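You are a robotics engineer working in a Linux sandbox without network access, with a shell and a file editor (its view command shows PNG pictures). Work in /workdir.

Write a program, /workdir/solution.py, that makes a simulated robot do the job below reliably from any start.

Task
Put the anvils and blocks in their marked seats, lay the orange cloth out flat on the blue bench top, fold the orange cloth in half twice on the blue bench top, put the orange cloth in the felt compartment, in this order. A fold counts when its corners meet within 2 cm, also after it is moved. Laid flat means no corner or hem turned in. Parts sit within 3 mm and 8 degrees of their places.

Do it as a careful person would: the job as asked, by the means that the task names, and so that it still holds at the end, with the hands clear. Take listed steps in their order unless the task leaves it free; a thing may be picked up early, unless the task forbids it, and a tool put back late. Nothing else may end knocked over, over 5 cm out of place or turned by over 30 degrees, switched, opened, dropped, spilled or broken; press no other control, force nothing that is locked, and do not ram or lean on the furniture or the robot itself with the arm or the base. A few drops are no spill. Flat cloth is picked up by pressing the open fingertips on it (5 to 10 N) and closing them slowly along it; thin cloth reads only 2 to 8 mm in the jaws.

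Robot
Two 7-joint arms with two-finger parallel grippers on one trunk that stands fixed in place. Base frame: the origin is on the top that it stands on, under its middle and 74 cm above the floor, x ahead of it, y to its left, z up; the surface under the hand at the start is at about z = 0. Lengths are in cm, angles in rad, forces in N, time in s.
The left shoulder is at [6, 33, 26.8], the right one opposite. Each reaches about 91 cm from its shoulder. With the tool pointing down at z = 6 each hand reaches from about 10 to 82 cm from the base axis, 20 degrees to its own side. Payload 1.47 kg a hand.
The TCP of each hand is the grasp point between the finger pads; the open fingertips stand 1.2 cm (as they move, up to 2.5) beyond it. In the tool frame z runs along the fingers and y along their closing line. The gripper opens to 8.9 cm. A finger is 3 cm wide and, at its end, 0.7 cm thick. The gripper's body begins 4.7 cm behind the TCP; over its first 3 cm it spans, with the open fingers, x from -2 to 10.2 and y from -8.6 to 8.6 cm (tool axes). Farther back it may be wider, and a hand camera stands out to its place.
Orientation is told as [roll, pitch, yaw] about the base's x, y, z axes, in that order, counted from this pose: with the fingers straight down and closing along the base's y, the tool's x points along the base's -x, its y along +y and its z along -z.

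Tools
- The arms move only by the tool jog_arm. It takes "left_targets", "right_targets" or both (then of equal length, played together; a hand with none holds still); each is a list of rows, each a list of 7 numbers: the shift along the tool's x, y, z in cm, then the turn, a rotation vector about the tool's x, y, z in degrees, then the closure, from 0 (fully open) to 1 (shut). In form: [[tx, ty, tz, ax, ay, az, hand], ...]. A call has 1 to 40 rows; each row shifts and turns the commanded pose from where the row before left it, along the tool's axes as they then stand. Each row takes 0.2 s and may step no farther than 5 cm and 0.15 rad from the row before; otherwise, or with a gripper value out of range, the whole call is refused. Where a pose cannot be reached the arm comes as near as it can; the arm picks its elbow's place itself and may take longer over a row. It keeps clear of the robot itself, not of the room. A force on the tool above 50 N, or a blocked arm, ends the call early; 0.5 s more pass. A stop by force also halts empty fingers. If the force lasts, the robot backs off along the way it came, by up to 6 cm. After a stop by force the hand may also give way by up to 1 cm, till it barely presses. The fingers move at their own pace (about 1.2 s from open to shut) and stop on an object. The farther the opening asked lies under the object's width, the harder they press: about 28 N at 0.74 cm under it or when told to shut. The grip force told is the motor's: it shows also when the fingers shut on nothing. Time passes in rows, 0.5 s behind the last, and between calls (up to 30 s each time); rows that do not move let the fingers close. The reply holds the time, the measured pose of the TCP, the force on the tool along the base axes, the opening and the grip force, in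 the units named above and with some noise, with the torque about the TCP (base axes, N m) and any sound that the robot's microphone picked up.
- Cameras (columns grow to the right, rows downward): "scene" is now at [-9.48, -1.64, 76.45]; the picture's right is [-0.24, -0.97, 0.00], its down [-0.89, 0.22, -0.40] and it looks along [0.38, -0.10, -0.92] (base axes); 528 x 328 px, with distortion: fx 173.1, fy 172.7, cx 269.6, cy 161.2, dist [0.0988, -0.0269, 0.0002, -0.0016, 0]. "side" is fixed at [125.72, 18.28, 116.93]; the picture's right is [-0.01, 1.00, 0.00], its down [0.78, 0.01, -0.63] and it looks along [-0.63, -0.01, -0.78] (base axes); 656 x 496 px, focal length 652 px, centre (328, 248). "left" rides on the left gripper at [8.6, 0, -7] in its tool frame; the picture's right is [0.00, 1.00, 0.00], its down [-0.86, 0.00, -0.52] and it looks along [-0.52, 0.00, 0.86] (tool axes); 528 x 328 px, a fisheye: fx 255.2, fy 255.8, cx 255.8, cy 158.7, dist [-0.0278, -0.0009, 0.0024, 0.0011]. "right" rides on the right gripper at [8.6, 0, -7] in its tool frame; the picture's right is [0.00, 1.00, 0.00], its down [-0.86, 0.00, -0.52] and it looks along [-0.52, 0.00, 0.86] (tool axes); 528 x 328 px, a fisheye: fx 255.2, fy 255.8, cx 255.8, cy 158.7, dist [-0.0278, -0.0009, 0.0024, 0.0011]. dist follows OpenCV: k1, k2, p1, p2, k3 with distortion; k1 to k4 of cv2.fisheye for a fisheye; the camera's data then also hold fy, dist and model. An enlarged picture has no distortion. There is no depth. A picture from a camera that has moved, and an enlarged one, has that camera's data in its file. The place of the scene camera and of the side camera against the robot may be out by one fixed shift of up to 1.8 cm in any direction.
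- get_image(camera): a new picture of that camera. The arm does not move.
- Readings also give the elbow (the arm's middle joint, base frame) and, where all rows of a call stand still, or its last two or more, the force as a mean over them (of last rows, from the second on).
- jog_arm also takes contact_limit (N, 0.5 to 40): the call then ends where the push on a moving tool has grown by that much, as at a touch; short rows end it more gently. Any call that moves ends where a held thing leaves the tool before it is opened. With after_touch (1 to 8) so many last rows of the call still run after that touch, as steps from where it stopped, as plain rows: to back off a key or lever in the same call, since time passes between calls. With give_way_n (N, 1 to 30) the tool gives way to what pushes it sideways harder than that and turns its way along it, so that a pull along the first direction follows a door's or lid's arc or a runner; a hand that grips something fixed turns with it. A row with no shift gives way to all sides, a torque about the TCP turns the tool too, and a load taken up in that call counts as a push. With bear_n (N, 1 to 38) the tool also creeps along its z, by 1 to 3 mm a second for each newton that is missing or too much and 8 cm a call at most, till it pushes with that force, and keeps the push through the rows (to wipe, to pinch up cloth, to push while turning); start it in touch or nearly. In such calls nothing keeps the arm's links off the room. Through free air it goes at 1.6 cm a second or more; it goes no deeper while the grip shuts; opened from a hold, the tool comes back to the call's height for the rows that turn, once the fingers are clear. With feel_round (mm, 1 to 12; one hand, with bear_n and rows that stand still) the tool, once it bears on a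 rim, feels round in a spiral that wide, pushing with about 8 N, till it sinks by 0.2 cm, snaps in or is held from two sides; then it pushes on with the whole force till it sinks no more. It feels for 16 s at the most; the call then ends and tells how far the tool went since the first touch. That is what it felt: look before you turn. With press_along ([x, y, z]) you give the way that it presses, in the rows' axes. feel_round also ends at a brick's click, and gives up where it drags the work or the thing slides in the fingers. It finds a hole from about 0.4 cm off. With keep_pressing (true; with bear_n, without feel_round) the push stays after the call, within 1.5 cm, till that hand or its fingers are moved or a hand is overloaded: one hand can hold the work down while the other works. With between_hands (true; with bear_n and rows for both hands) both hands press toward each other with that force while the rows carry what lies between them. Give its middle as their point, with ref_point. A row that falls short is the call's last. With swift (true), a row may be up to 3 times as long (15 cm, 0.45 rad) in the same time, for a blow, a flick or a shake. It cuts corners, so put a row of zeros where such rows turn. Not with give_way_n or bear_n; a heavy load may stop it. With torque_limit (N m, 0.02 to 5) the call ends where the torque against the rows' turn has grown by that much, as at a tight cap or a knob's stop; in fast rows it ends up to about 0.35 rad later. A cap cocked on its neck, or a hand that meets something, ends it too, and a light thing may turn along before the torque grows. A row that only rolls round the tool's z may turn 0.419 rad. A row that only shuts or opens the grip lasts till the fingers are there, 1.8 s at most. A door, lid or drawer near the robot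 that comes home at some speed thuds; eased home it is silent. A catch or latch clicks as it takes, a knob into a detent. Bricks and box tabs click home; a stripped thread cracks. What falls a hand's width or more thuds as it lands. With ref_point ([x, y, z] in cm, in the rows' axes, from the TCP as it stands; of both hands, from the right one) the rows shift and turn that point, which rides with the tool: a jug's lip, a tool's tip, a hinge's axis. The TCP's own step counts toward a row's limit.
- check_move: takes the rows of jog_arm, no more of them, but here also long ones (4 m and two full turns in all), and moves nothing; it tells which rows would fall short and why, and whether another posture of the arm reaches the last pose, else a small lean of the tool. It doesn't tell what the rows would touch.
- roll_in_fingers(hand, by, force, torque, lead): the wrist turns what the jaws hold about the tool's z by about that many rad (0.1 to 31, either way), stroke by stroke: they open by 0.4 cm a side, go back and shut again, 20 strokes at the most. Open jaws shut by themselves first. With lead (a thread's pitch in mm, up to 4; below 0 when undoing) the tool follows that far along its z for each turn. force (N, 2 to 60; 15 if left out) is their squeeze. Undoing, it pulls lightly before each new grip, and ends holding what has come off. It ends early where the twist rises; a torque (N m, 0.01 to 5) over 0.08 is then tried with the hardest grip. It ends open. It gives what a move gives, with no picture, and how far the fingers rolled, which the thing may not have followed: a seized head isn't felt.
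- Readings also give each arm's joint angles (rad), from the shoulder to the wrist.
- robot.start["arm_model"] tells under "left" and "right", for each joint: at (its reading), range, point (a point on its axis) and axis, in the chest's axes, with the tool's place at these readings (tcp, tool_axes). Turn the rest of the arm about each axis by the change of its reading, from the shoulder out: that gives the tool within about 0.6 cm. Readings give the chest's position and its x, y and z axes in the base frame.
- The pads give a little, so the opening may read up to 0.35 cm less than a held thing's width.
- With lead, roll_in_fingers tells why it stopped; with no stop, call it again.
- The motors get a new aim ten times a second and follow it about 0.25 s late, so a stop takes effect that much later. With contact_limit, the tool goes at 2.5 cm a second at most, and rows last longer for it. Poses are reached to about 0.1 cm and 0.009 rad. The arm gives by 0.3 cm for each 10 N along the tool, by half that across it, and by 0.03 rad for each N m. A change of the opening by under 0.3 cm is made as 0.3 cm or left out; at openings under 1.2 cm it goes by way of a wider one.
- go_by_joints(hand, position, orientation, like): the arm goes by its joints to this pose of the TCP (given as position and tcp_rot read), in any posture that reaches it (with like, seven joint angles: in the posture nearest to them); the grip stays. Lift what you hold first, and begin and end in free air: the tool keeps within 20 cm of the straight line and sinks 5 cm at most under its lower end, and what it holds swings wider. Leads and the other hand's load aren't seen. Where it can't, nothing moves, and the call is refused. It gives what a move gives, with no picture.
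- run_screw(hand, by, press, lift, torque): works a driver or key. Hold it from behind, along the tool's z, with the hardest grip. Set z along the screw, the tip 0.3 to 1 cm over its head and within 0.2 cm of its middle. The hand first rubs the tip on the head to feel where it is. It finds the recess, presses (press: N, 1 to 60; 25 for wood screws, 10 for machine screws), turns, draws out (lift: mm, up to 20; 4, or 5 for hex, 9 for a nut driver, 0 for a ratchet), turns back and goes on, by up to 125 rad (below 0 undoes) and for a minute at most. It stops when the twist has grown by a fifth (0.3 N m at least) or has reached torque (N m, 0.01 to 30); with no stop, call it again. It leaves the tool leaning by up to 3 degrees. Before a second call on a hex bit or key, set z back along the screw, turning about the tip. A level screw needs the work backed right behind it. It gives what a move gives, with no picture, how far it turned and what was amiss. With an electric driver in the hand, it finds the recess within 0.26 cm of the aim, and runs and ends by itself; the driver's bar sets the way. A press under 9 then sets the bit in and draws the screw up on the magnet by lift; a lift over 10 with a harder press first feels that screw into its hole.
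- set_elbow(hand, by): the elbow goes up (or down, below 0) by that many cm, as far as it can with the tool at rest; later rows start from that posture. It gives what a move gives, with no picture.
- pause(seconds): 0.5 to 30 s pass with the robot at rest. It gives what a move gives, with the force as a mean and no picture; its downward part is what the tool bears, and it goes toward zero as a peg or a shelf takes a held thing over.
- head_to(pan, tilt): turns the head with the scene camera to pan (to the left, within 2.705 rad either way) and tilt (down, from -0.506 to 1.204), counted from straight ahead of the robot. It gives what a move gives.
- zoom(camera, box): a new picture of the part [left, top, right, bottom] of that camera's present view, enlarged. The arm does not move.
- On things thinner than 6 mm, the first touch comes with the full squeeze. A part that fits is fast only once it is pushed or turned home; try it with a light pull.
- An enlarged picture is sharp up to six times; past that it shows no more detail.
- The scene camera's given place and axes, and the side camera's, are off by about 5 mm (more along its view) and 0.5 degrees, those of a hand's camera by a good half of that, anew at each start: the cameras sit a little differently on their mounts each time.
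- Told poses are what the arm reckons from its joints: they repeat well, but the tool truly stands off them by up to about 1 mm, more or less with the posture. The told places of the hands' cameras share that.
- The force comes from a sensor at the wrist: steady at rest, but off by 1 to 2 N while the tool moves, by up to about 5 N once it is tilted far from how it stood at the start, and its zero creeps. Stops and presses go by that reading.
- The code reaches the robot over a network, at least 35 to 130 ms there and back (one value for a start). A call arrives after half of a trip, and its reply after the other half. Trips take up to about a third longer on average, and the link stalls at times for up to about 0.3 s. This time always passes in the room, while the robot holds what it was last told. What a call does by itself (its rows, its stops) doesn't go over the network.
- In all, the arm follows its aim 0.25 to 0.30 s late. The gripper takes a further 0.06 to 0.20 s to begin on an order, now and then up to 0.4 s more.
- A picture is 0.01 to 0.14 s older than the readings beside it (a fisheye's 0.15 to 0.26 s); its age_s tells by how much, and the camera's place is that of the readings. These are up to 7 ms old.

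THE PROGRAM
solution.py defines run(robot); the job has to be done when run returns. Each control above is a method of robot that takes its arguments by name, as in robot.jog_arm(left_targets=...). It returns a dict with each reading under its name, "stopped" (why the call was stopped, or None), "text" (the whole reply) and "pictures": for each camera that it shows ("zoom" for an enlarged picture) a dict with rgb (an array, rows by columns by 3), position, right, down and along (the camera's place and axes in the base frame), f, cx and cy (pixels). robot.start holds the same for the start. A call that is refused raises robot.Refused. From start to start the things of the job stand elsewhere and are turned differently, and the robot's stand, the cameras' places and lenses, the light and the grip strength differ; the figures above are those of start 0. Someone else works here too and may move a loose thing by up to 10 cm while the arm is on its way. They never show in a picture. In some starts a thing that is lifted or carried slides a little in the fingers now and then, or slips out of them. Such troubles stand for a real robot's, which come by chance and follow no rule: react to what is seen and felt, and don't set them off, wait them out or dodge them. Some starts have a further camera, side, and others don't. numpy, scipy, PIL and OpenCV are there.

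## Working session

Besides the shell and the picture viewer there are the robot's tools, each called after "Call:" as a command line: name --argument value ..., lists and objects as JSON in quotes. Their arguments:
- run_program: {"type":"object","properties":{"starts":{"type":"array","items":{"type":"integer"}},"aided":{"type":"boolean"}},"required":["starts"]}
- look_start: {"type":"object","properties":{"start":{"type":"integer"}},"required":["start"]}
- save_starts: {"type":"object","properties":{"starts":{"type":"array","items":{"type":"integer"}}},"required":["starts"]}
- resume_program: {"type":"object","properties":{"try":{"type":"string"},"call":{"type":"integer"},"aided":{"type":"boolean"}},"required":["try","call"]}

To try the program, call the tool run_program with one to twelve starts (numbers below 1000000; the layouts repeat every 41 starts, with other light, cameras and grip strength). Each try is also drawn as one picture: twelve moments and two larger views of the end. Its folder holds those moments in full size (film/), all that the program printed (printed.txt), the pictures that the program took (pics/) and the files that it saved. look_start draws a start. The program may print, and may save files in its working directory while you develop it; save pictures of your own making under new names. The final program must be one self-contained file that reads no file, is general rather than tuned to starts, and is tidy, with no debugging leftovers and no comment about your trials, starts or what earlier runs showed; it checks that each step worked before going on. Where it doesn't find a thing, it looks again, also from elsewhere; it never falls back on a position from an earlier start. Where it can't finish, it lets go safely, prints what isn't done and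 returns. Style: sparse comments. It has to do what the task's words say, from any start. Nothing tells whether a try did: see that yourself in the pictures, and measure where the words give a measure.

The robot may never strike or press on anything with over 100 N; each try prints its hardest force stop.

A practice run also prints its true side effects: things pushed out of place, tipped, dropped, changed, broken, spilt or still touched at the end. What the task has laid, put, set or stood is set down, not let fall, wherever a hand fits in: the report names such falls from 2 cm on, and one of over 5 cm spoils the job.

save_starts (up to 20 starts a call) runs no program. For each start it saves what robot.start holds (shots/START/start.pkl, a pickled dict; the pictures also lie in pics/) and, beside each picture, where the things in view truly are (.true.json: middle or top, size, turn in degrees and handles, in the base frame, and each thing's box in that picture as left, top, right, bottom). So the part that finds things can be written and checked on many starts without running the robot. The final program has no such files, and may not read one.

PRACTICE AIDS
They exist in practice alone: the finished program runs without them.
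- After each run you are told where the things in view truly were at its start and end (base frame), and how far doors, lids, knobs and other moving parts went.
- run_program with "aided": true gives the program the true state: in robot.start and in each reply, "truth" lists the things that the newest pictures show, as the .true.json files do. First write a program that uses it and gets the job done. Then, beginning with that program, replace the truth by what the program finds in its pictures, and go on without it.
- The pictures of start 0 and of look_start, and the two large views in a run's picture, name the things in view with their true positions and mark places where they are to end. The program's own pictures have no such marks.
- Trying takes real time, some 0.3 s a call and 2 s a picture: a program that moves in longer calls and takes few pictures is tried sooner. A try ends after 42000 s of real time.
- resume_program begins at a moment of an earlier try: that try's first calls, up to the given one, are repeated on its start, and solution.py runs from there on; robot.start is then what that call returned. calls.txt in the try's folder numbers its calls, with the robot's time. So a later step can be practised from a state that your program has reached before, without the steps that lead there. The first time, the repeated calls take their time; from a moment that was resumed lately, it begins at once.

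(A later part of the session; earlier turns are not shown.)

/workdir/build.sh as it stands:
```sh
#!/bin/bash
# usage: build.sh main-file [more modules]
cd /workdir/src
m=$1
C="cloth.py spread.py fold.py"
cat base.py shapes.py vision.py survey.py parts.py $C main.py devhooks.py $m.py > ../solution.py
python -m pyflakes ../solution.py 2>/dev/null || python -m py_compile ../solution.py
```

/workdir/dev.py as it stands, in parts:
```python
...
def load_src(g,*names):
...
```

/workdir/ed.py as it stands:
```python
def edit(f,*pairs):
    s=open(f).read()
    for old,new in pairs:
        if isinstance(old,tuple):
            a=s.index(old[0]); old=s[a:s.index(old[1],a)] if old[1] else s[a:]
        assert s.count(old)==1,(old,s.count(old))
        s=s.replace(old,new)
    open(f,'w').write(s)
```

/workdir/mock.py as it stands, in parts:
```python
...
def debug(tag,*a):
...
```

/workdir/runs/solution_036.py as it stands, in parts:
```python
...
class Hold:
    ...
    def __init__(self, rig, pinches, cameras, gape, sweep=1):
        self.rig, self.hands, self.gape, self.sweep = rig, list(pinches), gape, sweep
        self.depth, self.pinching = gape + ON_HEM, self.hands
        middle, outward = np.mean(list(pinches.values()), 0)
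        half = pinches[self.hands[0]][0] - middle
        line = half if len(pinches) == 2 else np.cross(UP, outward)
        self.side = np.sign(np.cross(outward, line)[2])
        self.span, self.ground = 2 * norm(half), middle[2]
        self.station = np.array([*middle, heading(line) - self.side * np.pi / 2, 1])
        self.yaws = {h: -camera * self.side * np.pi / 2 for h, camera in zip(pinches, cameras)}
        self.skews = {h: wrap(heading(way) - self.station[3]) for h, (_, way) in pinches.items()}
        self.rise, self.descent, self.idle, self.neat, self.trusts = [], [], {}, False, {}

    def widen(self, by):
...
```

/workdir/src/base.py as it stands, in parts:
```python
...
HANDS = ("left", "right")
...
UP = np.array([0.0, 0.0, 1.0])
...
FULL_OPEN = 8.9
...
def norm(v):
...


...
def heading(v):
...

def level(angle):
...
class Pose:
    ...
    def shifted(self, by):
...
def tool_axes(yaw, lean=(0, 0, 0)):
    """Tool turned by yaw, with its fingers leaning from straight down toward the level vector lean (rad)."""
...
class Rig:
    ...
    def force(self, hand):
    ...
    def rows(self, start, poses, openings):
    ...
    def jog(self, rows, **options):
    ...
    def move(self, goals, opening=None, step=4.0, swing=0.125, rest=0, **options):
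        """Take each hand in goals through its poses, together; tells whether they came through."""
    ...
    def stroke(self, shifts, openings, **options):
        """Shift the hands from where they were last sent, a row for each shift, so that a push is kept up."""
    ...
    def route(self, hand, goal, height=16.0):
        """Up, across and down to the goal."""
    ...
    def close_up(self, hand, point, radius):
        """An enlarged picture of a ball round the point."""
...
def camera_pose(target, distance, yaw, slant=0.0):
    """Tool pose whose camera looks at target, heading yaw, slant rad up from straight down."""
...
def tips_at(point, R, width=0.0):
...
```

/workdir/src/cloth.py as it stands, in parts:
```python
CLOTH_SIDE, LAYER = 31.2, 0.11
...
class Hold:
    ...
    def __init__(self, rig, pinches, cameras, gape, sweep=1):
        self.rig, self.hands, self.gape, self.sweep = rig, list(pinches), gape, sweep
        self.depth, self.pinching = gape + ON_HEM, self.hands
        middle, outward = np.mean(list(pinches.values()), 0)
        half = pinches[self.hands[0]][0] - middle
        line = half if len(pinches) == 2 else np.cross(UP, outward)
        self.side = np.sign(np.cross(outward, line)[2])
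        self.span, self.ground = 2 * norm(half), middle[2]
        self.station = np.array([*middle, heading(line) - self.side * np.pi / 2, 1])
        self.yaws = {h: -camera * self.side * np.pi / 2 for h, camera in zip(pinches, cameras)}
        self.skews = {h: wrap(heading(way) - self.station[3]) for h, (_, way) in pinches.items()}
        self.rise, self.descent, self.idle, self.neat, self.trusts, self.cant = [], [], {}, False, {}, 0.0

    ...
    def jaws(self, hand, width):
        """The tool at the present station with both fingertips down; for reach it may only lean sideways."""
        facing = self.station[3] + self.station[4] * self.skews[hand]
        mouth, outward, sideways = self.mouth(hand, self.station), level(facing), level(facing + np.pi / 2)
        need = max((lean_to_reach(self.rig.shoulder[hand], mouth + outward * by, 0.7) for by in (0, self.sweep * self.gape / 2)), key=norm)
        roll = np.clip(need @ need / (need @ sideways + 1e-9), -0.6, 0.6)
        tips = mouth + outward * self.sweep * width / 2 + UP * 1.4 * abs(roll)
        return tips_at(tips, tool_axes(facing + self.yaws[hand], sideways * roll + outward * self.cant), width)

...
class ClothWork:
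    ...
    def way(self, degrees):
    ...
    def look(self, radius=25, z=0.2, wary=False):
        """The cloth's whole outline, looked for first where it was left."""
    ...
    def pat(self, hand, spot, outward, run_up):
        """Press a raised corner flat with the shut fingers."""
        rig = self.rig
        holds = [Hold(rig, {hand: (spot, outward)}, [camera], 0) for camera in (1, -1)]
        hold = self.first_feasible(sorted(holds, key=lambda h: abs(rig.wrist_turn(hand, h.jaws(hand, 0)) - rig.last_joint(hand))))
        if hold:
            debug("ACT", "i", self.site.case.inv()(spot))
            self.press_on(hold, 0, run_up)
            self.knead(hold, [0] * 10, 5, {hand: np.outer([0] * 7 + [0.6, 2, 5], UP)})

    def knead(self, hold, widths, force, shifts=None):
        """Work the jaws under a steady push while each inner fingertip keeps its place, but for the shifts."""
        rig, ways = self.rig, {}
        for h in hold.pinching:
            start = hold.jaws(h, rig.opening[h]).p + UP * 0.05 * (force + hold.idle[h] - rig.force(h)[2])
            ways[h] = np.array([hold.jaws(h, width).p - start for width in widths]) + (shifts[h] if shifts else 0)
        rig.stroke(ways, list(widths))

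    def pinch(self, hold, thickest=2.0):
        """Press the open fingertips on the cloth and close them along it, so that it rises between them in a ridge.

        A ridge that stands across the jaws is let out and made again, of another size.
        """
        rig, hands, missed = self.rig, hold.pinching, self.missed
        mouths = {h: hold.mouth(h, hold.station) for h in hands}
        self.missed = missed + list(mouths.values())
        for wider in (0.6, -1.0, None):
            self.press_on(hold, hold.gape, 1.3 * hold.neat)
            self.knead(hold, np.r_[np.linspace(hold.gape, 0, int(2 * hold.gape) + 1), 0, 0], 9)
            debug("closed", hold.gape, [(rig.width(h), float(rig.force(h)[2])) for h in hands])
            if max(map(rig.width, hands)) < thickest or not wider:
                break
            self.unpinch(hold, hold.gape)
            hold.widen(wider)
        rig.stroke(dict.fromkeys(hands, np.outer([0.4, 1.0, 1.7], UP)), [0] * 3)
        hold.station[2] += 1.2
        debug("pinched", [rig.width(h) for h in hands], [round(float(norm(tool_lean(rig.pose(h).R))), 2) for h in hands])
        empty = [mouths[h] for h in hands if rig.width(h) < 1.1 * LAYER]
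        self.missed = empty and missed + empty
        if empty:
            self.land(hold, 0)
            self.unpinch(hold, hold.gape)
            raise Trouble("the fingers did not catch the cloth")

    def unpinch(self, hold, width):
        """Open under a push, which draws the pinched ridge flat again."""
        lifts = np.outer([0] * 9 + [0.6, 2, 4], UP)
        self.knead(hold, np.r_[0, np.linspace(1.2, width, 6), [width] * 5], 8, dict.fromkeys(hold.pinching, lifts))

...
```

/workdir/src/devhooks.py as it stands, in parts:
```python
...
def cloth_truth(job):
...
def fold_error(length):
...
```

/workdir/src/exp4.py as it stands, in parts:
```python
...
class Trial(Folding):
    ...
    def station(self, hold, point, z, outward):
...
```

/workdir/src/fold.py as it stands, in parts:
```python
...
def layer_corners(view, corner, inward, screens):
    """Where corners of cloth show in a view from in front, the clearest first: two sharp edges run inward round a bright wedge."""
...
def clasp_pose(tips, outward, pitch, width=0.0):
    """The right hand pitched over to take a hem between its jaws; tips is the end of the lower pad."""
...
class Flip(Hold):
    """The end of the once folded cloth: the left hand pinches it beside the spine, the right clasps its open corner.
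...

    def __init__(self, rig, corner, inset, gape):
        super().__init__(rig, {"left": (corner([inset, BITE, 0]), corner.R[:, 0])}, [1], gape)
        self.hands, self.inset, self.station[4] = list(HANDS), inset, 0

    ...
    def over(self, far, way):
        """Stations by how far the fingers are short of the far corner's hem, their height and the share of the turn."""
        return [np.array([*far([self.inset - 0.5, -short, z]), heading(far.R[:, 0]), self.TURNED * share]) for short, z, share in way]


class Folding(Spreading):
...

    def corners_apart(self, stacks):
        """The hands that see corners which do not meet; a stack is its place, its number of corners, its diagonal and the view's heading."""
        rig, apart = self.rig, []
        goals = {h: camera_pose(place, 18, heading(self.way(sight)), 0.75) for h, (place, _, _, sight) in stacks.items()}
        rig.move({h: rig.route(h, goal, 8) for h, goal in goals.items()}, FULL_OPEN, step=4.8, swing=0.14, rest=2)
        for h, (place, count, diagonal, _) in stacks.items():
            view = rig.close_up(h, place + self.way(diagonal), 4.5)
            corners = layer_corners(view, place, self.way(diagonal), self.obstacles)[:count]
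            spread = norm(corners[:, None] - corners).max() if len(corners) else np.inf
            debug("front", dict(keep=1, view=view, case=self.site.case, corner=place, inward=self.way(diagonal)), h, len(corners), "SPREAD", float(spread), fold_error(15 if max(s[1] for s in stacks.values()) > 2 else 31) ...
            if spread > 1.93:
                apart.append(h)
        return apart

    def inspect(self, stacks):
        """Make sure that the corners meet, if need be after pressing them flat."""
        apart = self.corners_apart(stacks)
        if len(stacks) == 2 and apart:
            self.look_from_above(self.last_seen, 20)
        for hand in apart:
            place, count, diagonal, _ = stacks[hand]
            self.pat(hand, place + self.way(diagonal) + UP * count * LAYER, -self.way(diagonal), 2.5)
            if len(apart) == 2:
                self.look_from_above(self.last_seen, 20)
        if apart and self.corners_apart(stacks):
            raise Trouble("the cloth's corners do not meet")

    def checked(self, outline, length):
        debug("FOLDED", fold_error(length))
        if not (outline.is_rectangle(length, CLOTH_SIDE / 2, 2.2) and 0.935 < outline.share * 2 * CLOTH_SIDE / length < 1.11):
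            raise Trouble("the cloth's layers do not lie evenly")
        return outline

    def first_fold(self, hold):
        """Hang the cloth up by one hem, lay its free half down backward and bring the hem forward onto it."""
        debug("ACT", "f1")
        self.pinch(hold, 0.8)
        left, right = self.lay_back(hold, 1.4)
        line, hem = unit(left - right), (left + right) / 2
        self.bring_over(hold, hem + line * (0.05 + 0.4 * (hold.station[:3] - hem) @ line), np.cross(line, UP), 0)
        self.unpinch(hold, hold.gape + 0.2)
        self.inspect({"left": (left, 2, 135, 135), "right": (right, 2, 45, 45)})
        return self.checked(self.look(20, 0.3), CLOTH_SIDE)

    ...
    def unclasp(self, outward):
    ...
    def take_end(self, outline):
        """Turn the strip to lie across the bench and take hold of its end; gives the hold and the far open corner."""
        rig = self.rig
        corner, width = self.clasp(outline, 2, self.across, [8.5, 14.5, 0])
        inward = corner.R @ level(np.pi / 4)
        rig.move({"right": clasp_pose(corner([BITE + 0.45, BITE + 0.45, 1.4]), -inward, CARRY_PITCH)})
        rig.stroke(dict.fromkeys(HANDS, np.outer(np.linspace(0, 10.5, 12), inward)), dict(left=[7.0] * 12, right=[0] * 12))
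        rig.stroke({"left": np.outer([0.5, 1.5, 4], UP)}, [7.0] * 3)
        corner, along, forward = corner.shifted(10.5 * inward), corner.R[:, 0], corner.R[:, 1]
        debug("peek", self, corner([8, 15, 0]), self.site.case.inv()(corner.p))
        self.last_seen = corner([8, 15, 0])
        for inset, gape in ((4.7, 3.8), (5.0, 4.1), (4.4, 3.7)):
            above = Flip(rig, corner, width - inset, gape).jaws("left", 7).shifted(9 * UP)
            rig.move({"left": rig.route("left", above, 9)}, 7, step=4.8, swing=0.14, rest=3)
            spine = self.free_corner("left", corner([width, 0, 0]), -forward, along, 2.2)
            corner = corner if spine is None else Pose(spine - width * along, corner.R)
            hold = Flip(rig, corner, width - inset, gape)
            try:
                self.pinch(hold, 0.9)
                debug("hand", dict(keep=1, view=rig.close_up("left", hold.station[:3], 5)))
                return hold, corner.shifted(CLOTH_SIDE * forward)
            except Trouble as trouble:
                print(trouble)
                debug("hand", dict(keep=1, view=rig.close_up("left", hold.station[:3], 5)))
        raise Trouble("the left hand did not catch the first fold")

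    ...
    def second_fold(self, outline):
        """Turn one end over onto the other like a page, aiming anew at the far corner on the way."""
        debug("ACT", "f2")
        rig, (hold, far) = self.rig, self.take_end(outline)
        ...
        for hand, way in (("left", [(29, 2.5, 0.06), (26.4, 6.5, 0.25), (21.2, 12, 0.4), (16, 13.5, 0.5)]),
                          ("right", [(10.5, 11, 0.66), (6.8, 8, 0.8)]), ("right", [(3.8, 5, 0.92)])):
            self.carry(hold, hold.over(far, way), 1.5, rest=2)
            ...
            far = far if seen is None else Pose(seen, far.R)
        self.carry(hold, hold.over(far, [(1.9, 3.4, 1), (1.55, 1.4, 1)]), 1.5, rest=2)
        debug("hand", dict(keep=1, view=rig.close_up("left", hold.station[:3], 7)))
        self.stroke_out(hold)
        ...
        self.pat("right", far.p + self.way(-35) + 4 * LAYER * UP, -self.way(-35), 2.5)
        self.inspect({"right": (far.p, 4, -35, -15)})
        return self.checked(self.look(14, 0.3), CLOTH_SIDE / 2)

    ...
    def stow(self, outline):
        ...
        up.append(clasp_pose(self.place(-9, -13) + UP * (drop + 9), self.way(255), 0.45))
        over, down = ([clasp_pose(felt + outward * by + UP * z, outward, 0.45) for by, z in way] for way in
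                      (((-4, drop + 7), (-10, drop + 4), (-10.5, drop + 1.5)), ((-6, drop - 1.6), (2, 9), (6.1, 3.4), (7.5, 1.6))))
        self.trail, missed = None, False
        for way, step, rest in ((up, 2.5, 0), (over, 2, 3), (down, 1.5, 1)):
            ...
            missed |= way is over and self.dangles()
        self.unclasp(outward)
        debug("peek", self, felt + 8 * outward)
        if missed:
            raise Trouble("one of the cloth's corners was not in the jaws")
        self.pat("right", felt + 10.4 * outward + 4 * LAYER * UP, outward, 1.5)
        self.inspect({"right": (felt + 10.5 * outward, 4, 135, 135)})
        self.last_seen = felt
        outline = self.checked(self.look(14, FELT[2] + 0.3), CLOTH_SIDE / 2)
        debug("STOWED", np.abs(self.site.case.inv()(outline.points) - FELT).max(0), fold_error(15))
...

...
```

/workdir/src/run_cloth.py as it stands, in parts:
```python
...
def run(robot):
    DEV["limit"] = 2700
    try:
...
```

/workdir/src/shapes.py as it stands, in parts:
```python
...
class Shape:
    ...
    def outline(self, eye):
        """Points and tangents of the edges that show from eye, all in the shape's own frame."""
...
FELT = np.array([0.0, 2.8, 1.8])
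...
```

View /workdir/pics/m.png

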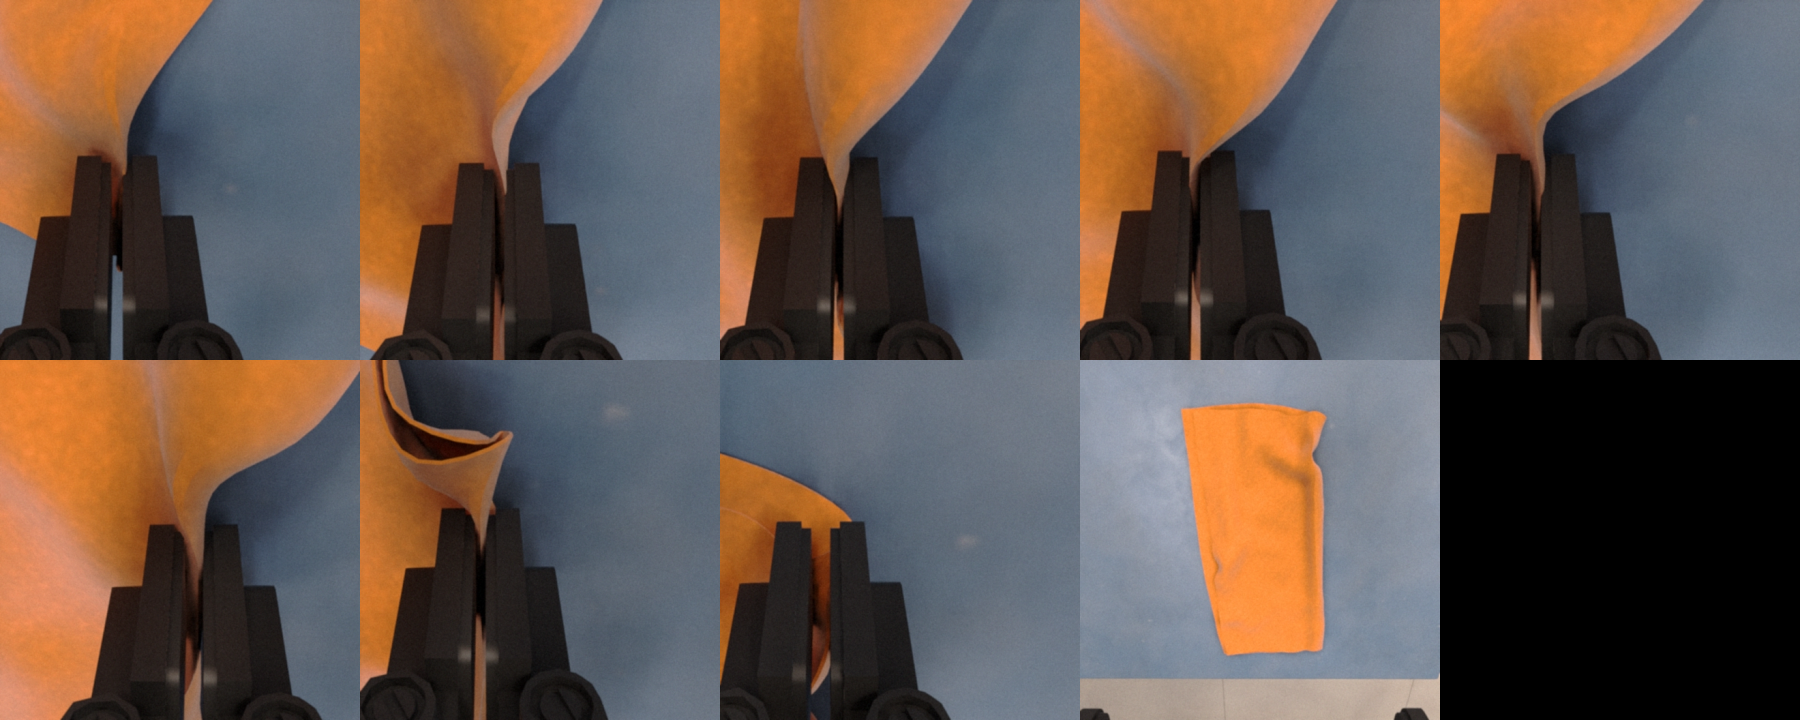

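```bash
cd /workdir
cp src/fold.py src/fold_v11.txt; cp src/cloth.py src/cloth_v11.txt
python - <<'EOF'
from ed import edit
edit('src/cloth.py',
("self.rise, self.descent, self.idle, self.neat, self.trusts, self.cant = [], [], {}, False, {}, 0.0",
 "self.rise, self.descent, self.idle, self.neat, self.trusts = [], [], {}, False, {}\n        self.cant, self.dip = 0.0, 0.0"),
('''"""The tool at the present station with both fingertips down; for reach it may only lean sideways."""''',
 '''"""The tool at the present station with both fingertips down, the outer one lower by dip; for reach it may only lean sideways."""'''),
("        return tips_at(tips, tool_axes(facing + self.yaws[hand], sideways * roll + outward * self.cant), width)",
 "        cant = self.cant - min(self.dip / (width + 0.7), 0.2)\n        return tips_at(tips, tool_axes(facing + self.yaws[hand], sideways * roll + outward * cant), width)"),
(("        rig, ways = self.rig, {}\n        for h in hold.pinching:\n            start = hold.jaws","    def pinch(self, hold, thickest"),
'''        rig, rows = self.rig, {}
        for h in hold.pinching:
            start = hold.jaws(h, rig.opening[h]).shifted(UP * 0.05 * (force + hold.idle[h] - rig.force(h)[2]))
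            poses = [hold.jaws(h, width).shifted(UP * lift) for width, lift in zip(widths, lifts or [0] * len(widths))]
            rows[h], rig.opening[h] = rig.rows(start, poses, widths), widths[-1]
        rig.jog(rows)

'''),
("def knead(self, hold, widths, force, shifts=None):","def knead(self, hold, widths, force, lifts=None):"),
("keeps its place, but for the shifts.","keeps its place, but for the lifts."),
("self.knead(hold, [0] * 10, 5, {hand: np.outer([0] * 7 + [0.6, 2, 5], UP)})","self.knead(hold, [0] * 10, 5, [0] * 7 + [0.6, 2, 5])"),
('''        lifts = np.outer([0] * 9 + [0.6, 2, 4], UP)
        self.knead(hold, np.r_[0, np.linspace(1.2, width, 6), [width] * 5], 8, dict.fromkeys(hold.pinching, lifts))''',
'''        self.knead(hold, np.r_[0, np.linspace(1.2, width, 6), [width] * 5], 8, [0] * 9 + [0.6, 2, 4])'''),
)
edit('src/fold.py',
('''    def __init__(self, rig, corner, inset, gape):''','''    def __init__(self, rig, corner, inset, gape, dip):'''),
("self.hands, self.inset, self.station[4] = list(HANDS), inset, 0","self.hands, self.inset, self.dip, self.station[4] = list(HANDS), inset, dip, 0"),
("far([self.inset - 0.5, -short, z])","far([self.inset - 0.6, -short, z])"),
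("for inset, gape in ((4.7, 3.8), (5.0, 4.1), (4.4, 3.7)):\n            above = Flip(rig, corner, width - inset, gape).jaws",
 "for inset, gape, dip in ((2.9, 3.3, 0.2), (3.2, 3.6, 0.25), (2.8, 3.1, 0.12), (4.4, 3.8, 0), (5.0, 4.1, 0)):\n            above = Flip(rig, corner, width - inset, gape, dip).jaws"),
("hold = Flip(rig, corner, width - inset, gape)\n","hold = Flip(rig, corner, width - inset, gape, dip)\n"),
("[(1.9, 3.4, 1), (1.55, 1.4, 1)]","[(1.5, 3.4, 1), (1.15, 1.4, 1)]"),
("[(3.8, 5, 0.92)]","[(3.6, 5, 0.92)]"),
(("    def corners_apart(self, stacks):","    def inspect(self"),
'''    def corners_apart(self, stacks):
        """The hands that see corners which do not meet; a stack is its place, its number of corners, its diagonal and the views' headings."""
        rig, apart, views = self.rig, [], {h: [] for h in stacks}
        for sights in zip(*(stack[3] for stack in stacks.values())):
            goals = {h: camera_pose(stacks[h][0], 18, heading(self.way(sight)), slant) for h, (sight, slant) in zip(stacks, sights)}
            rig.move({h: rig.route(h, goal, 8) for h, goal in goals.items()}, FULL_OPEN, step=4.8, swing=0.14, rest=2)
            for h, (place, _, diagonal, _) in stacks.items():
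                views[h].append(rig.close_up(h, place + self.way(diagonal), 4.5))
        for h, (place, count, diagonal, _) in stacks.items():
            corners = layer_corners(views[h][0], place, self.way(diagonal), self.obstacles)[:count]
            spread = norm(corners[:, None] - corners).max() if len(corners) else np.inf
            debug("front", dict(keep=1, view=views[h][0], views=views[h], case=self.site.case, corner=place, inward=self.way(diagonal)), h, len(corners), "SPREAD", float(spread), fold_error(15 if max(s[1] for s in stacks.values()) > 2 else 31), cloth_truth(self))
            if spread > 1.93:
                apart.append(h)
        return apart

'''),
('''self.inspect({"left": (left, 2, 135, 135), "right": (right, 2, 45, 45)})''',
 '''self.inspect({"left": (left, 2, 135, [(135, 0.75), (105, 0.75)]), "right": (right, 2, 45, [(45, 0.75), (75, 0.75)])})'''),
('''self.inspect({"right": (far.p, 4, -35, -15)})''','''self.inspect({"right": (far.p, 4, -35, [(-15, 0.75), (-40, 0.95), (-65, 0.75), (-40, 0.4)])})'''),
('''self.inspect({"right": (felt + 10.5 * outward, 4, 135, 135)})''','''self.inspect({"right": (felt + 10.5 * outward, 4, 135, [(135, 0.75), (105, 0.65), (135, 0.35), (165, 0.7)])})'''),
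('''    def checked(self, outline, length):''','''    def checked(self, outline, length, least=0.935):'''),
("and 0.935 < outline.share * 2","and least < outline.share * 2"),
("outline = self.checked(self.look(14, FELT[2] + 0.3), CLOTH_SIDE / 2)","outline = self.checked(self.look(14, FELT[2] + 0.3), CLOTH_SIDE / 2, 0.9)"),
(('''        over, down = ([clasp_pose''','''        self.trail, missed = None, False'''),
'''        over = [clasp_pose(felt + outward * by + UP * (drop + z), outward, 0.45) for by, z in ((-4, 7), (-10, 4), (-10.5, 1.5))]
        down = [clasp_pose(felt + outward * by + UP * z, outward, pitch)
                for by, z, pitch in ((-6, drop - 1.6, 0.45), (2, 9, 0.5), (5.7, 4.6, 0.6), (7, 3, 0.6))]
'''),
('''        self.unclasp(outward)
        debug("peek", self, felt + 8 * outward)''','''        way = *[(-0.8, 0.6)] * 4, (0.2, 0.6), (1.2, 0.8), (2.2, 1.4), (2.7, 2.6), (2.7, 4.6)
        rig.stroke({"right": [(outward * by + UP * z) * min(k + 1, 2) / 2 for k, (by, z) in enumerate(way)]}, [1] + [2] * 8)
        debug("peek", self, felt + 8 * outward)'''),
('''        self.pat("right", felt + 10.4 * outward + 4 * LAYER * UP, outward, 1.5)\n''',''),
)
EOF
cat > t45.py <<'EOF'
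from dev import *
load_src(globals(),"base","shapes","vision","survey","parts","cloth","spread","fold")
o=level(0); p0=clasp_pose(o*7+UP*3,o,.6).p
for w in (1,2): print(clasp_pose(o*7+UP*3,o,.6,w).p-p0)
EOF
python t45.py; ./build.sh run_cloth; N=3 python mock.py 2>&1 | tail -8; git -C /workdir status 2>/dev/null | head -3
```

```text
[-0.379 -0.     0.331]
[-0.784 -0.     0.625]
one of the cloth's corners was not in the jaws; trying again
[399 7] ACT: D 0 [-0.04  2.2   1.8 ]
[414 7] pinched: [0.42] [0.0]
[414 7] CRASH: OutOfTime
```

```bash
cd /workdir; sed -i 's/DEV\["limit"\] = 2700/DEV["limit"] = 3300/' src/run_cloth.py; ./build.sh run_cloth
```

```text
(no output)
```

Call:
run_program --starts '[539,546,553,596,580,587,594,637,621,628,635,678]' --aided true

```text
start 539: the program ran to its end; ended at 656 s after 322 calls; force stops 0; side effects: none; picture: runs/060_start539/film.png
truly, at the start (base frame, cm): flat anvil middle [48.7, -9.9, 3.0], turned 65.0 degrees; vee anvil middle [38.0, -16.8, 3.5], turned 45.0 degrees; steel hardness block middle [33.4, -21.4, 2.1], turned 45.0 degrees; brass hardness block middle [42.6, -12.2, 2.1], turned 45.0 degrees; orange cloth middle [61.1, 23.1, 2.3], its own corners [[53.0, 24.2, 3.0], [61.9, 31.8, 2.1], [61.1, 28.2, 5.4], [57.2, 14.4, 0.1]], 22% lying open; blue bench top top [31.8, 15.6, 0.0], turned 45.0 degrees; felt compartment top [25.6, 0.5, 1.8], turned 45.0 degrees; anvil case middle [27.6, -1.5, 2.7], turned 45.0 degrees; anvil case work board middle [30.0, -3.9, 1.7], turned 45.0 degrees
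truly, at the end (base frame, cm): flat anvil middle [48.7, -9.9, 3.0], turned 65.0 degrees; vee anvil middle [38.0, -16.8, 3.5], turned 45.0 degrees; steel hardness block middle [33.4, -21.4, 2.1], turned 45.0 degrees; brass hardness block middle [42.6, -12.2, 2.1], turned 45.0 degrees; orange cloth middle [48.6, 23.1, 0.2], its own corners [[49.5, 42.9, 0.1], [70.3, 20.8, 0.3], [45.5, 1.1, 0.3], [29.0, 25.1, 1.5]], 93% lying open; blue bench top top [31.8, 15.6, 0.0], turned 45.0 degrees; felt compartment top [25.6, 0.5, 1.8], turned 45.0 degrees; anvil case middle [27.6, -1.5, 2.7], turned 45.0 degrees; anvil case work board middle [30.0, -3.9, 1.7], turned 45.0 degrees
the fingers did not catch the cloth

start 546: the program ran to its end; ended at 604 s after 282 calls; force stops 0; side effects: anvil cloth is still touched; picture: runs/060_start546/film.png
truly, at the start (base frame, cm): flat anvil middle [52.7, -8.3, 1.8], turned -35.0 degrees; vee anvil middle [37.6, -21.6, 3.3], turned -105.0 degrees; steel hardness block middle [30.8, -25.4, 1.6], turned -67.0 degrees; brass hardness block middle [44.5, -13.4, 2.1], turned 139.0 degrees; orange cloth middle [53.4, 25.9, 2.2], its own corners [[46.0, 26.8, 1.1], [56.4, 34.9, 1.1], [52.7, 29.6, 6.4], [51.9, 15.5, 0.1]], 24% lying open; blue bench top top [31.8, 15.6, 0.0], turned 45.0 degrees; felt compartment top [25.6, 0.5, 1.8], turned 45.0 degrees; anvil case middle [27.6, -1.5, 2.7], turned 45.0 degrees; anvil case work board middle [30.1, -3.9, 1.7], turned 45.0 degrees
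truly, at the end (base frame, cm): flat anvil middle [52.7, -8.3, 1.8], turned -35.0 degrees; vee anvil middle [37.6, -21.6, 3.3], turned -105.0 degrees; steel hardness block middle [30.8, -25.4, 1.6], turned -67.0 degrees; brass hardness block middle [44.5, -13.4, 2.1], turned 139.0 degrees; orange cloth middle [46.1, 23.1, 0.3], its own corners [[35.0, 18.3, 0.1], [49.9, 44.4, 0.1], [66.5, 18.0, 0.1], [39.8, 4.8, 0.1]], 79% lying open; blue bench top top [31.8, 15.6, 0.0], turned 45.0 degrees; felt compartment top [25.6, 0.5, 1.8], turned 45.0 degrees; anvil case middle [27.6, -1.5, 2.7], turned 45.0 degrees; anvil case work board middle [30.1, -3.9, 1.7], turned 45.0 degrees

start 553: the program ran to its end; ended at 678 s after 320 calls; force stops 0; side effects: anvil cloth is still touched; picture: runs/060_start553/film.png
truly, at the start (base frame, cm): flat anvil middle [52.4, -8.6, 1.8], turned 168.0 degrees; vee anvil middle [39.7, -19.1, 3.4], turned -10.0 degrees; steel hardness block middle [35.1, -26.5, 1.6], turned 167.0 degrees; brass hardness block middle [42.6, -12.2, 2.1], turned 45.0 degrees; orange cloth middle [54.9, 24.3, 1.9], its own corners [[48.7, 21.3, 2.5], [54.1, 32.1, 0.1], [56.1, 32.3, 0.5], [52.5, 14.4, 0.1]], 27% lying open; blue bench top top [31.8, 15.6, 0.0], turned 45.0 degrees; felt compartment top [25.6, 0.5, 1.8], turned 45.0 degrees; anvil case middle [27.6, -1.5, 2.7], turned 45.0 degrees; anvil case work board middle [30.1, -3.9, 1.7], turned 45.0 degrees
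truly, at the end (base frame, cm): flat anvil middle [52.4, -8.6, 1.8], turned 168.0 degrees; vee anvil middle [39.7, -19.1, 3.4], turned -10.0 degrees; steel hardness block middle [35.1, -26.5, 1.6], turned 167.0 degrees; brass hardness block middle [42.6, -12.2, 2.1], turned 45.0 degrees; orange cloth middle [66.4, 7.8, 19.8], its own corners [[76.9, 19.9, 7.5], [61.1, -2.0, 4.7], [55.0, -4.2, 28.9], [71.5, 17.9, 28.5]], 15% lying open; blue bench top top [31.8, 15.6, 0.0], turned 45.0 degrees; felt compartment top [25.6, 0.5, 1.8], turned 45.0 degrees; anvil case middle [27.6, -1.5, 2.7], turned 45.0 degrees; anvil case work board middle [30.1, -3.9, 1.7], turned 45.0 degrees
the fingers did not catch the cloth; trying again
the fingers did not catch the cloth; trying again
the cloth's corners do not meet; trying again

start 596: the program ran to its end; ended at 641 s after 304 calls; force stops 0; side effects: anvil cloth is still touched; picture: runs/060_start596/film.png
truly, at the start (base frame, cm): flat anvil middle [45.7, -16.2, 1.6], turned 62.0 degrees; vee anvil middle [30.9, -23.8, 3.5], turned 45.0 degrees; steel hardness block middle [26.2, -29.5, 2.1], turned 12.0 degrees; brass hardness block middle [38.8, -20.4, 2.1], turned 39.0 degrees; orange cloth middle [51.7, 15.5, 2.2], its own corners [[44.2, 17.2, 0.4], [56.2, 23.8, 1.3], [50.1, 22.5, 4.5], [49.0, 7.4, 0.1]], 23% lying open; blue bench top top [24.7, 8.5, 0.0], turned 45.0 degrees; felt compartment top [18.6, -6.5, 1.8], turned 45.0 degrees; anvil case middle [20.6, -8.6, 2.7], turned 45.0 degrees; anvil case work board middle [23.0, -11.0, 1.7], turned 45.0 degrees
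truly, at the end (base frame, cm): flat anvil middle [45.7, -16.2, 1.6], turned 62.0 degrees; vee anvil middle [30.9, -23.8, 3.5], turned 45.0 degrees; steel hardness block middle [26.2, -29.5, 2.1], turned 12.0 degrees; brass hardness block middle [38.8, -20.4, 2.1], turned 39.0 degrees; orange cloth middle [48.4, 23.6, 0.3], its own corners [[52.6, 5.0, 1.3], [29.4, 22.9, 0.1], [45.8, 44.6, 0.1], [69.0, 25.9, 0.1]], 87% lying open; blue bench top top [24.7, 8.5, 0.0], turned 45.0 degrees; felt compartment top [18.6, -6.5, 1.8], turned 45.0 degrees; anvil case work board middle [23.0, -11.0, 1.7], turned 45.0 degrees; anvil case middle [20.6, -8.6, 2.7], turned 45.0 degrees
the cloth's corners do not meet; trying again

start 580: the program ran to its end; ended at 620 s after 290 calls; force stops 0; side effects: anvil cloth is still touched; picture: runs/060_start580/film.png
truly, at the start (base frame, cm): flat anvil middle [48.7, -9.9, 3.0], turned 65.0 degrees; vee anvil middle [38.0, -16.8, 3.5], turned 45.0 degrees; steel hardness block middle [33.4, -21.4, 2.1], turned 45.0 degrees; brass hardness block middle [42.6, -12.2, 2.1], turned 45.0 degrees; orange cloth middle [61.1, 23.1, 2.3], its own corners [[53.0, 24.2, 3.0], [61.9, 31.8, 2.1], [61.1, 28.2, 5.4], [57.2, 14.4, 0.1]], 22% lying open; blue bench top top [31.8, 15.6, 0.0], turned 45.0 degrees; felt compartment top [25.6, 0.5, 1.8], turned 45.0 degrees; anvil case middle [27.6, -1.5, 2.7], turned 45.0 degrees; anvil case work board middle [30.0, -3.9, 1.7], turned 45.0 degrees
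truly, at the end (base frame, cm): flat anvil middle [48.7, -9.9, 3.0], turned 65.0 degrees; vee anvil middle [38.0, -16.8, 3.5], turned 45.0 degrees; steel hardness block middle [33.4, -21.4, 2.1], turned 45.0 degrees; brass hardness block middle [42.6, -12.2, 2.1], turned 45.0 degrees; orange cloth middle [72.3, 2.7, 18.4], its own corners [[62.0, -9.9, 29.7], [83.9, 12.3, 30.3], [84.3, 13.5, 3.6], [61.4, -6.1, 3.6]], 12% lying open; blue bench top top [31.8, 15.6, 0.0], turned 45.0 degrees; felt compartment top [25.6, 0.5, 1.8], turned 45.0 degrees; anvil case middle [27.6, -1.5, 2.7], turned 45.0 degrees; anvil case work board middle [30.0, -3.9, 1.7], turned 45.0 degrees

start 587: the program ran to its end; ended at 563 s after 256 calls; force stops 0; side effects: anvil cloth is still touched; picture: runs/060_start587/film.png
truly, at the start (base frame, cm): flat anvil middle [52.7, -8.3, 1.8], turned -35.0 degrees; vee anvil middle [37.6, -21.6, 3.3], turned -105.0 degrees; steel hardness block middle [30.8, -25.4, 1.6], turned -67.0 degrees; brass hardness block middle [44.5, -13.4, 2.1], turned 139.0 degrees; orange cloth middle [53.4, 25.9, 2.2], its own corners [[46.0, 26.8, 1.1], [56.4, 34.9, 1.1], [52.7, 29.6, 6.4], [51.9, 15.5, 0.1]], 24% lying open; blue bench top top [31.8, 15.6, 0.0], turned 45.0 degrees; felt compartment top [25.6, 0.5, 1.8], turned 45.0 degrees; anvil case middle [27.6, -1.5, 2.7], turned 45.0 degrees; anvil case work board middle [30.1, -3.9, 1.7], turned 45.0 degrees
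truly, at the end (base frame, cm): flat anvil middle [52.7, -8.3, 1.8], turned -35.0 degrees; vee anvil middle [37.6, -21.6, 3.3], turned -105.0 degrees; steel hardness block middle [30.8, -25.4, 1.6], turned -67.0 degrees; brass hardness block middle [44.5, -13.4, 2.1], turned 139.0 degrees; orange cloth middle [51.9, 27.8, 0.4], its own corners [[72.7, 33.5, 0.1], [44.5, 43.3, 1.1], [32.2, 26.0, 0.2], [58.6, 10.6, 0.1]], 82% lying open; blue bench top top [31.8, 15.6, 0.0], turned 45.0 degrees; felt compartment top [25.6, 0.5, 1.8], turned 45.0 degrees; anvil case middle [27.6, -1.5, 2.7], turned 45.0 degrees; anvil case work board middle [30.1, -3.9, 1.7], turned 45.0 degrees

start 594: the program ran to its end; ended at 698 s after 344 calls; force stops 0; side effects: anvil cloth is still touched; picture: runs/060_start594/film.png
truly, at the start (base frame, cm): flat anvil middle [52.4, -8.6, 1.8], turned 168.0 degrees; vee anvil middle [39.7, -19.1, 3.4], turned -10.0 degrees; steel hardness block middle [35.1, -26.5, 1.6], turned 167.0 degrees; brass hardness block middle [42.6, -12.2, 2.1], turned 45.0 degrees; orange cloth middle [54.9, 24.3, 1.9], its own corners [[48.7, 21.3, 2.5], [54.1, 32.1, 0.1], [56.1, 32.3, 0.5], [52.5, 14.4, 0.1]], 27% lying open; blue bench top top [31.8, 15.6, 0.0], turned 45.0 degrees; felt compartment top [25.6, 0.5, 1.8], turned 45.0 degrees; anvil case middle [27.6, -1.5, 2.7], turned 45.0 degrees; anvil case work board middle [30.1, -3.9, 1.7], turned 45.0 degrees
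truly, at the end (base frame, cm): flat anvil middle [52.4, -8.6, 1.8], turned 168.0 degrees; vee anvil middle [39.7, -19.1, 3.4], turned -10.0 degrees; steel hardness block middle [35.1, -26.5, 1.6], turned 167.0 degrees; brass hardness block middle [42.6, -12.2, 2.1], turned 45.0 degrees; orange cloth middle [24.4, -0.3, 2.5], its own corners [[35.3, 0.5, 2.0], [31.8, 1.0, 2.2], [34.7, -0.3, 2.3], [34.5, 0.6, 2.4]], 24% lying open; blue bench top top [31.8, 15.6, 0.0], turned 45.0 degrees; felt compartment top [25.6, 0.5, 1.8], turned 45.0 degrees; anvil case middle [27.6, -1.5, 2.7], turned 45.0 degrees; anvil case work board middle [30.1, -3.9, 1.7], turned 45.0 degrees

start 637: the program ran to its end; ended at 643 s after 311 calls; force stops 0; side effects: anvil cloth is still touched; picture: runs/060_start637/film.png
truly, at the start (base frame, cm): flat anvil middle [45.7, -16.2, 1.6], turned 62.0 degrees; vee anvil middle [30.9, -23.8, 3.5], turned 45.0 degrees; steel hardness block middle [26.2, -29.5, 2.1], turned 12.0 degrees; brass hardness block middle [38.8, -20.4, 2.1], turned 39.0 degrees; orange cloth middle [51.7, 15.5, 2.2], its own corners [[44.2, 17.2, 0.4], [56.2, 23.8, 1.3], [50.1, 22.5, 4.5], [49.0, 7.4, 0.1]], 23% lying open; blue bench top top [24.7, 8.5, 0.0], turned 45.0 degrees; felt compartment top [18.6, -6.5, 1.8], turned 45.0 degrees; anvil case middle [20.6, -8.6, 2.7], turned 45.0 degrees; anvil case work board middle [23.0, -11.0, 1.7], turned 45.0 degrees
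truly, at the end (base frame, cm): flat anvil middle [45.7, -16.2, 1.6], turned 62.0 degrees; vee anvil middle [30.9, -23.8, 3.5], turned 45.0 degrees; steel hardness block middle [26.2, -29.5, 2.1], turned 12.0 degrees; brass hardness block middle [38.8, -20.4, 2.1], turned 39.0 degrees; orange cloth middle [59.5, 10.2, 0.2], its own corners [[67.7, -5.1, 0.8], [67.5, -4.7, 0.7], [42.7, 12.9, 0.6], [42.6, 13.3, 0.6]], 51% lying open; blue bench top top [24.7, 8.5, 0.0], turned 45.0 degrees; felt compartment top [18.6, -6.5, 1.8], turned 45.0 degrees; bridge pillar middle [44.8, 14.1, -16.7], turned 45.0 degrees; black thumb nut middle [48.5, 17.8, -18.6], turned 45.0 degrees; fixture dowel middle [41.3, 10.6, -17.9], turned 45.0 degrees; fixture dowel middle [38.1, 7.4, -17.9], turned 45.0 degrees; steel roller middle [34.7, 12.3, -17.4], turned 45.0 degrees; gauge bridge middle [34.6, 21.6, -18.1], turned 45.0 degrees; steel roller middle [31.0, 16.0, -17.4], turned 45.0 degrees; roller cradle middle [29.3, 7.8, -18.2], turned 45.0 degrees; steel thumb nut middle [38.8, 17.3, -31.2], turned 45.0 degrees

start 621: the program ran to its end; ended at 627 s after 300 calls; force stops 0; side effects: anvil cloth is still touched; picture: runs/060_start621/film.png
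truly, at the start (base frame, cm): flat anvil middle [48.7, -9.9, 3.0], turned 65.0 degrees; vee anvil middle [38.0, -16.8, 3.5], turned 45.0 degrees; steel hardness block middle [33.4, -21.4, 2.1], turned 45.0 degrees; brass hardness block middle [42.6, -12.2, 2.1], turned 45.0 degrees; orange cloth middle [61.1, 23.1, 2.3], its own corners [[53.0, 24.2, 3.0], [61.9, 31.8, 2.1], [61.1, 28.2, 5.4], [57.2, 14.4, 0.1]], 22% lying open; blue bench top top [31.8, 15.6, 0.0], turned 45.0 degrees; felt compartment top [25.6, 0.5, 1.8], turned 45.0 degrees; anvil case middle [27.6, -1.5, 2.7], turned 45.0 degrees; anvil case work board middle [30.0, -3.9, 1.7], turned 45.0 degrees
truly, at the end (base frame, cm): flat anvil middle [48.7, -9.9, 3.0], turned 65.0 degrees; vee anvil middle [38.0, -16.8, 3.5], turned 45.0 degrees; steel hardness block middle [33.4, -21.4, 2.1], turned 45.0 degrees; brass hardness block middle [42.6, -12.2, 2.1], turned 45.0 degrees; orange cloth middle [54.1, 23.6, 2.3], its own corners [[42.5, 22.9, 0.7], [42.6, 23.3, 0.1], [47.5, 19.8, 9.5], [47.7, 19.8, 9.0]], 27% lying open; blue bench top top [31.8, 15.6, 0.0], turned 45.0 degrees; felt compartment top [25.6, 0.5, 1.8], turned 45.0 degrees; anvil case middle [27.6, -1.5, 2.7], turned 45.0 degrees; anvil case work board middle [30.0, -3.9, 1.7], turned 45.0 degrees

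start 628: the program ran to its end; ended at 613 s after 277 calls; force stops 0; side effects: none; picture: runs/060_start628/film.png
truly, at the start (base frame, cm): flat anvil middle [52.7, -8.3, 1.8], turned -35.0 degrees; vee anvil middle [37.6, -21.6, 3.3], turned -105.0 degrees; steel hardness block middle [30.8, -25.4, 1.6], turned -67.0 degrees; brass hardness block middle [44.5, -13.4, 2.1], turned 139.0 degrees; orange cloth middle [53.4, 25.9, 2.2], its own corners [[46.0, 26.8, 1.1], [56.4, 34.9, 1.1], [52.7, 29.6, 6.4], [51.9, 15.5, 0.1]], 24% lying open; blue bench top top [31.8, 15.6, 0.0], turned 45.0 degrees; felt compartment top [25.6, 0.5, 1.8], turned 45.0 degrees; anvil case middle [27.6, -1.5, 2.7], turned 45.0 degrees; anvil case work board middle [30.1, -3.9, 1.7], turned 45.0 degrees
truly, at the end (base frame, cm): flat anvil middle [52.7, -8.3, 1.8], turned -35.0 degrees; vee anvil middle [37.6, -21.6, 3.3], turned -105.0 degrees; steel hardness block middle [30.8, -25.4, 1.6], turned -67.0 degrees; brass hardness block middle [44.5, -13.4, 2.1], turned 139.0 degrees; orange cloth middle [49.3, 37.8, 1.1], its own corners [[49.0, 42.6, 0.1], [56.5, 24.7, 0.1], [58.5, 36.2, 1.2], [42.2, 36.4, 0.1]], 32% lying open; blue bench top top [31.8, 15.6, 0.0], turned 45.0 degrees; felt compartment top [25.6, 0.5, 1.8], turned 45.0 degrees; anvil case middle [27.6, -1.5, 2.7], turned 45.0 degrees; anvil case work board middle [30.1, -3.9, 1.7], turned 45.0 degrees
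the cloth did not stay in the fingers; trying again

start 635: the program ran to its end; ended at 609 s after 282 calls; force stops 0; side effects: anvil cloth is still touched; picture: runs/060_start635/film.png
truly, at the start (base frame, cm): flat anvil middle [52.4, -8.6, 1.8], turned 168.0 degrees; vee anvil middle [39.7, -19.1, 3.4], turned -10.0 degrees; steel hardness block middle [35.1, -26.5, 1.6], turned 167.0 degrees; brass hardness block middle [42.6, -12.2, 2.1], turned 45.0 degrees; orange cloth middle [54.9, 24.3, 1.9], its own corners [[48.7, 21.3, 2.5], [54.1, 32.1, 0.1], [56.1, 32.3, 0.5], [52.5, 14.4, 0.1]], 27% lying open; blue bench top top [31.8, 15.6, 0.0], turned 45.0 degrees; felt compartment top [25.6, 0.5, 1.8], turned 45.0 degrees; anvil case middle [27.6, -1.5, 2.7], turned 45.0 degrees; anvil case work board middle [30.1, -3.9, 1.7], turned 45.0 degrees
truly, at the end (base frame, cm): flat anvil middle [52.4, -8.6, 1.8], turned 168.0 degrees; vee anvil middle [39.7, -19.1, 3.4], turned -10.0 degrees; steel hardness block middle [35.1, -26.5, 1.6], turned 167.0 degrees; brass hardness block middle [42.6, -12.2, 2.1], turned 45.0 degrees; orange cloth middle [57.6, 20.0, 0.3], its own corners [[65.6, 6.9, 3.1], [65.2, 7.0, 3.0], [40.5, 22.6, 0.1], [40.9, 23.1, 0.1]], 49% lying open; blue bench top top [31.8, 15.6, 0.0], turned 45.0 degrees; felt compartment top [25.6, 0.5, 1.8], turned 45.0 degrees; anvil case work board middle [30.1, -3.9, 1.7], turned 45.0 degrees; anvil case middle [27.6, -1.5, 2.7], turned 45.0 degrees

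start 678: the program ran to its end; ended at 622 s after 289 calls; force stops 0; side effects: anvil cloth is still touched; picture: runs/060_start678/film.png
truly, at the start (base frame, cm): flat anvil middle [45.7, -16.2, 1.6], turned 62.0 degrees; vee anvil middle [30.9, -23.8, 3.5], turned 45.0 degrees; steel hardness block middle [26.2, -29.5, 2.1], turned 12.0 degrees; brass hardness block middle [38.8, -20.4, 2.1], turned 39.0 degrees; orange cloth middle [51.7, 15.5, 2.2], its own corners [[44.2, 17.2, 0.4], [56.2, 23.8, 1.3], [50.1, 22.5, 4.5], [49.0, 7.4, 0.1]], 23% lying open; blue bench top top [24.7, 8.5, 0.0], turned 45.0 degrees; felt compartment top [18.6, -6.5, 1.8], turned 45.0 degrees; anvil case middle [20.6, -8.6, 2.7], turned 45.0 degrees; anvil case work board middle [23.0, -11.0, 1.7], turned 45.0 degrees
truly, at the end (base frame, cm): flat anvil middle [45.7, -16.2, 1.6], turned 62.0 degrees; vee anvil middle [30.9, -23.8, 3.5], turned 45.0 degrees; steel hardness block middle [26.2, -29.5, 2.1], turned 12.0 degrees; brass hardness block middle [38.8, -20.4, 2.1], turned 39.0 degrees; orange cloth middle [51.5, 25.0, 0.4], its own corners [[40.9, 23.5, 0.9], [40.9, 22.7, 0.2], [41.4, 23.0, 0.2], [41.8, 23.4, 0.1]], 25% lying open; blue bench top top [24.7, 8.5, 0.0], turned 45.0 degrees; felt compartment top [18.6, -6.5, 1.8], turned 45.0 degrees; anvil case middle [20.6, -8.6, 2.7], turned 45.0 degrees; anvil case work board middle [23.0, -11.0, 1.7], turned 45.0 degrees
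```

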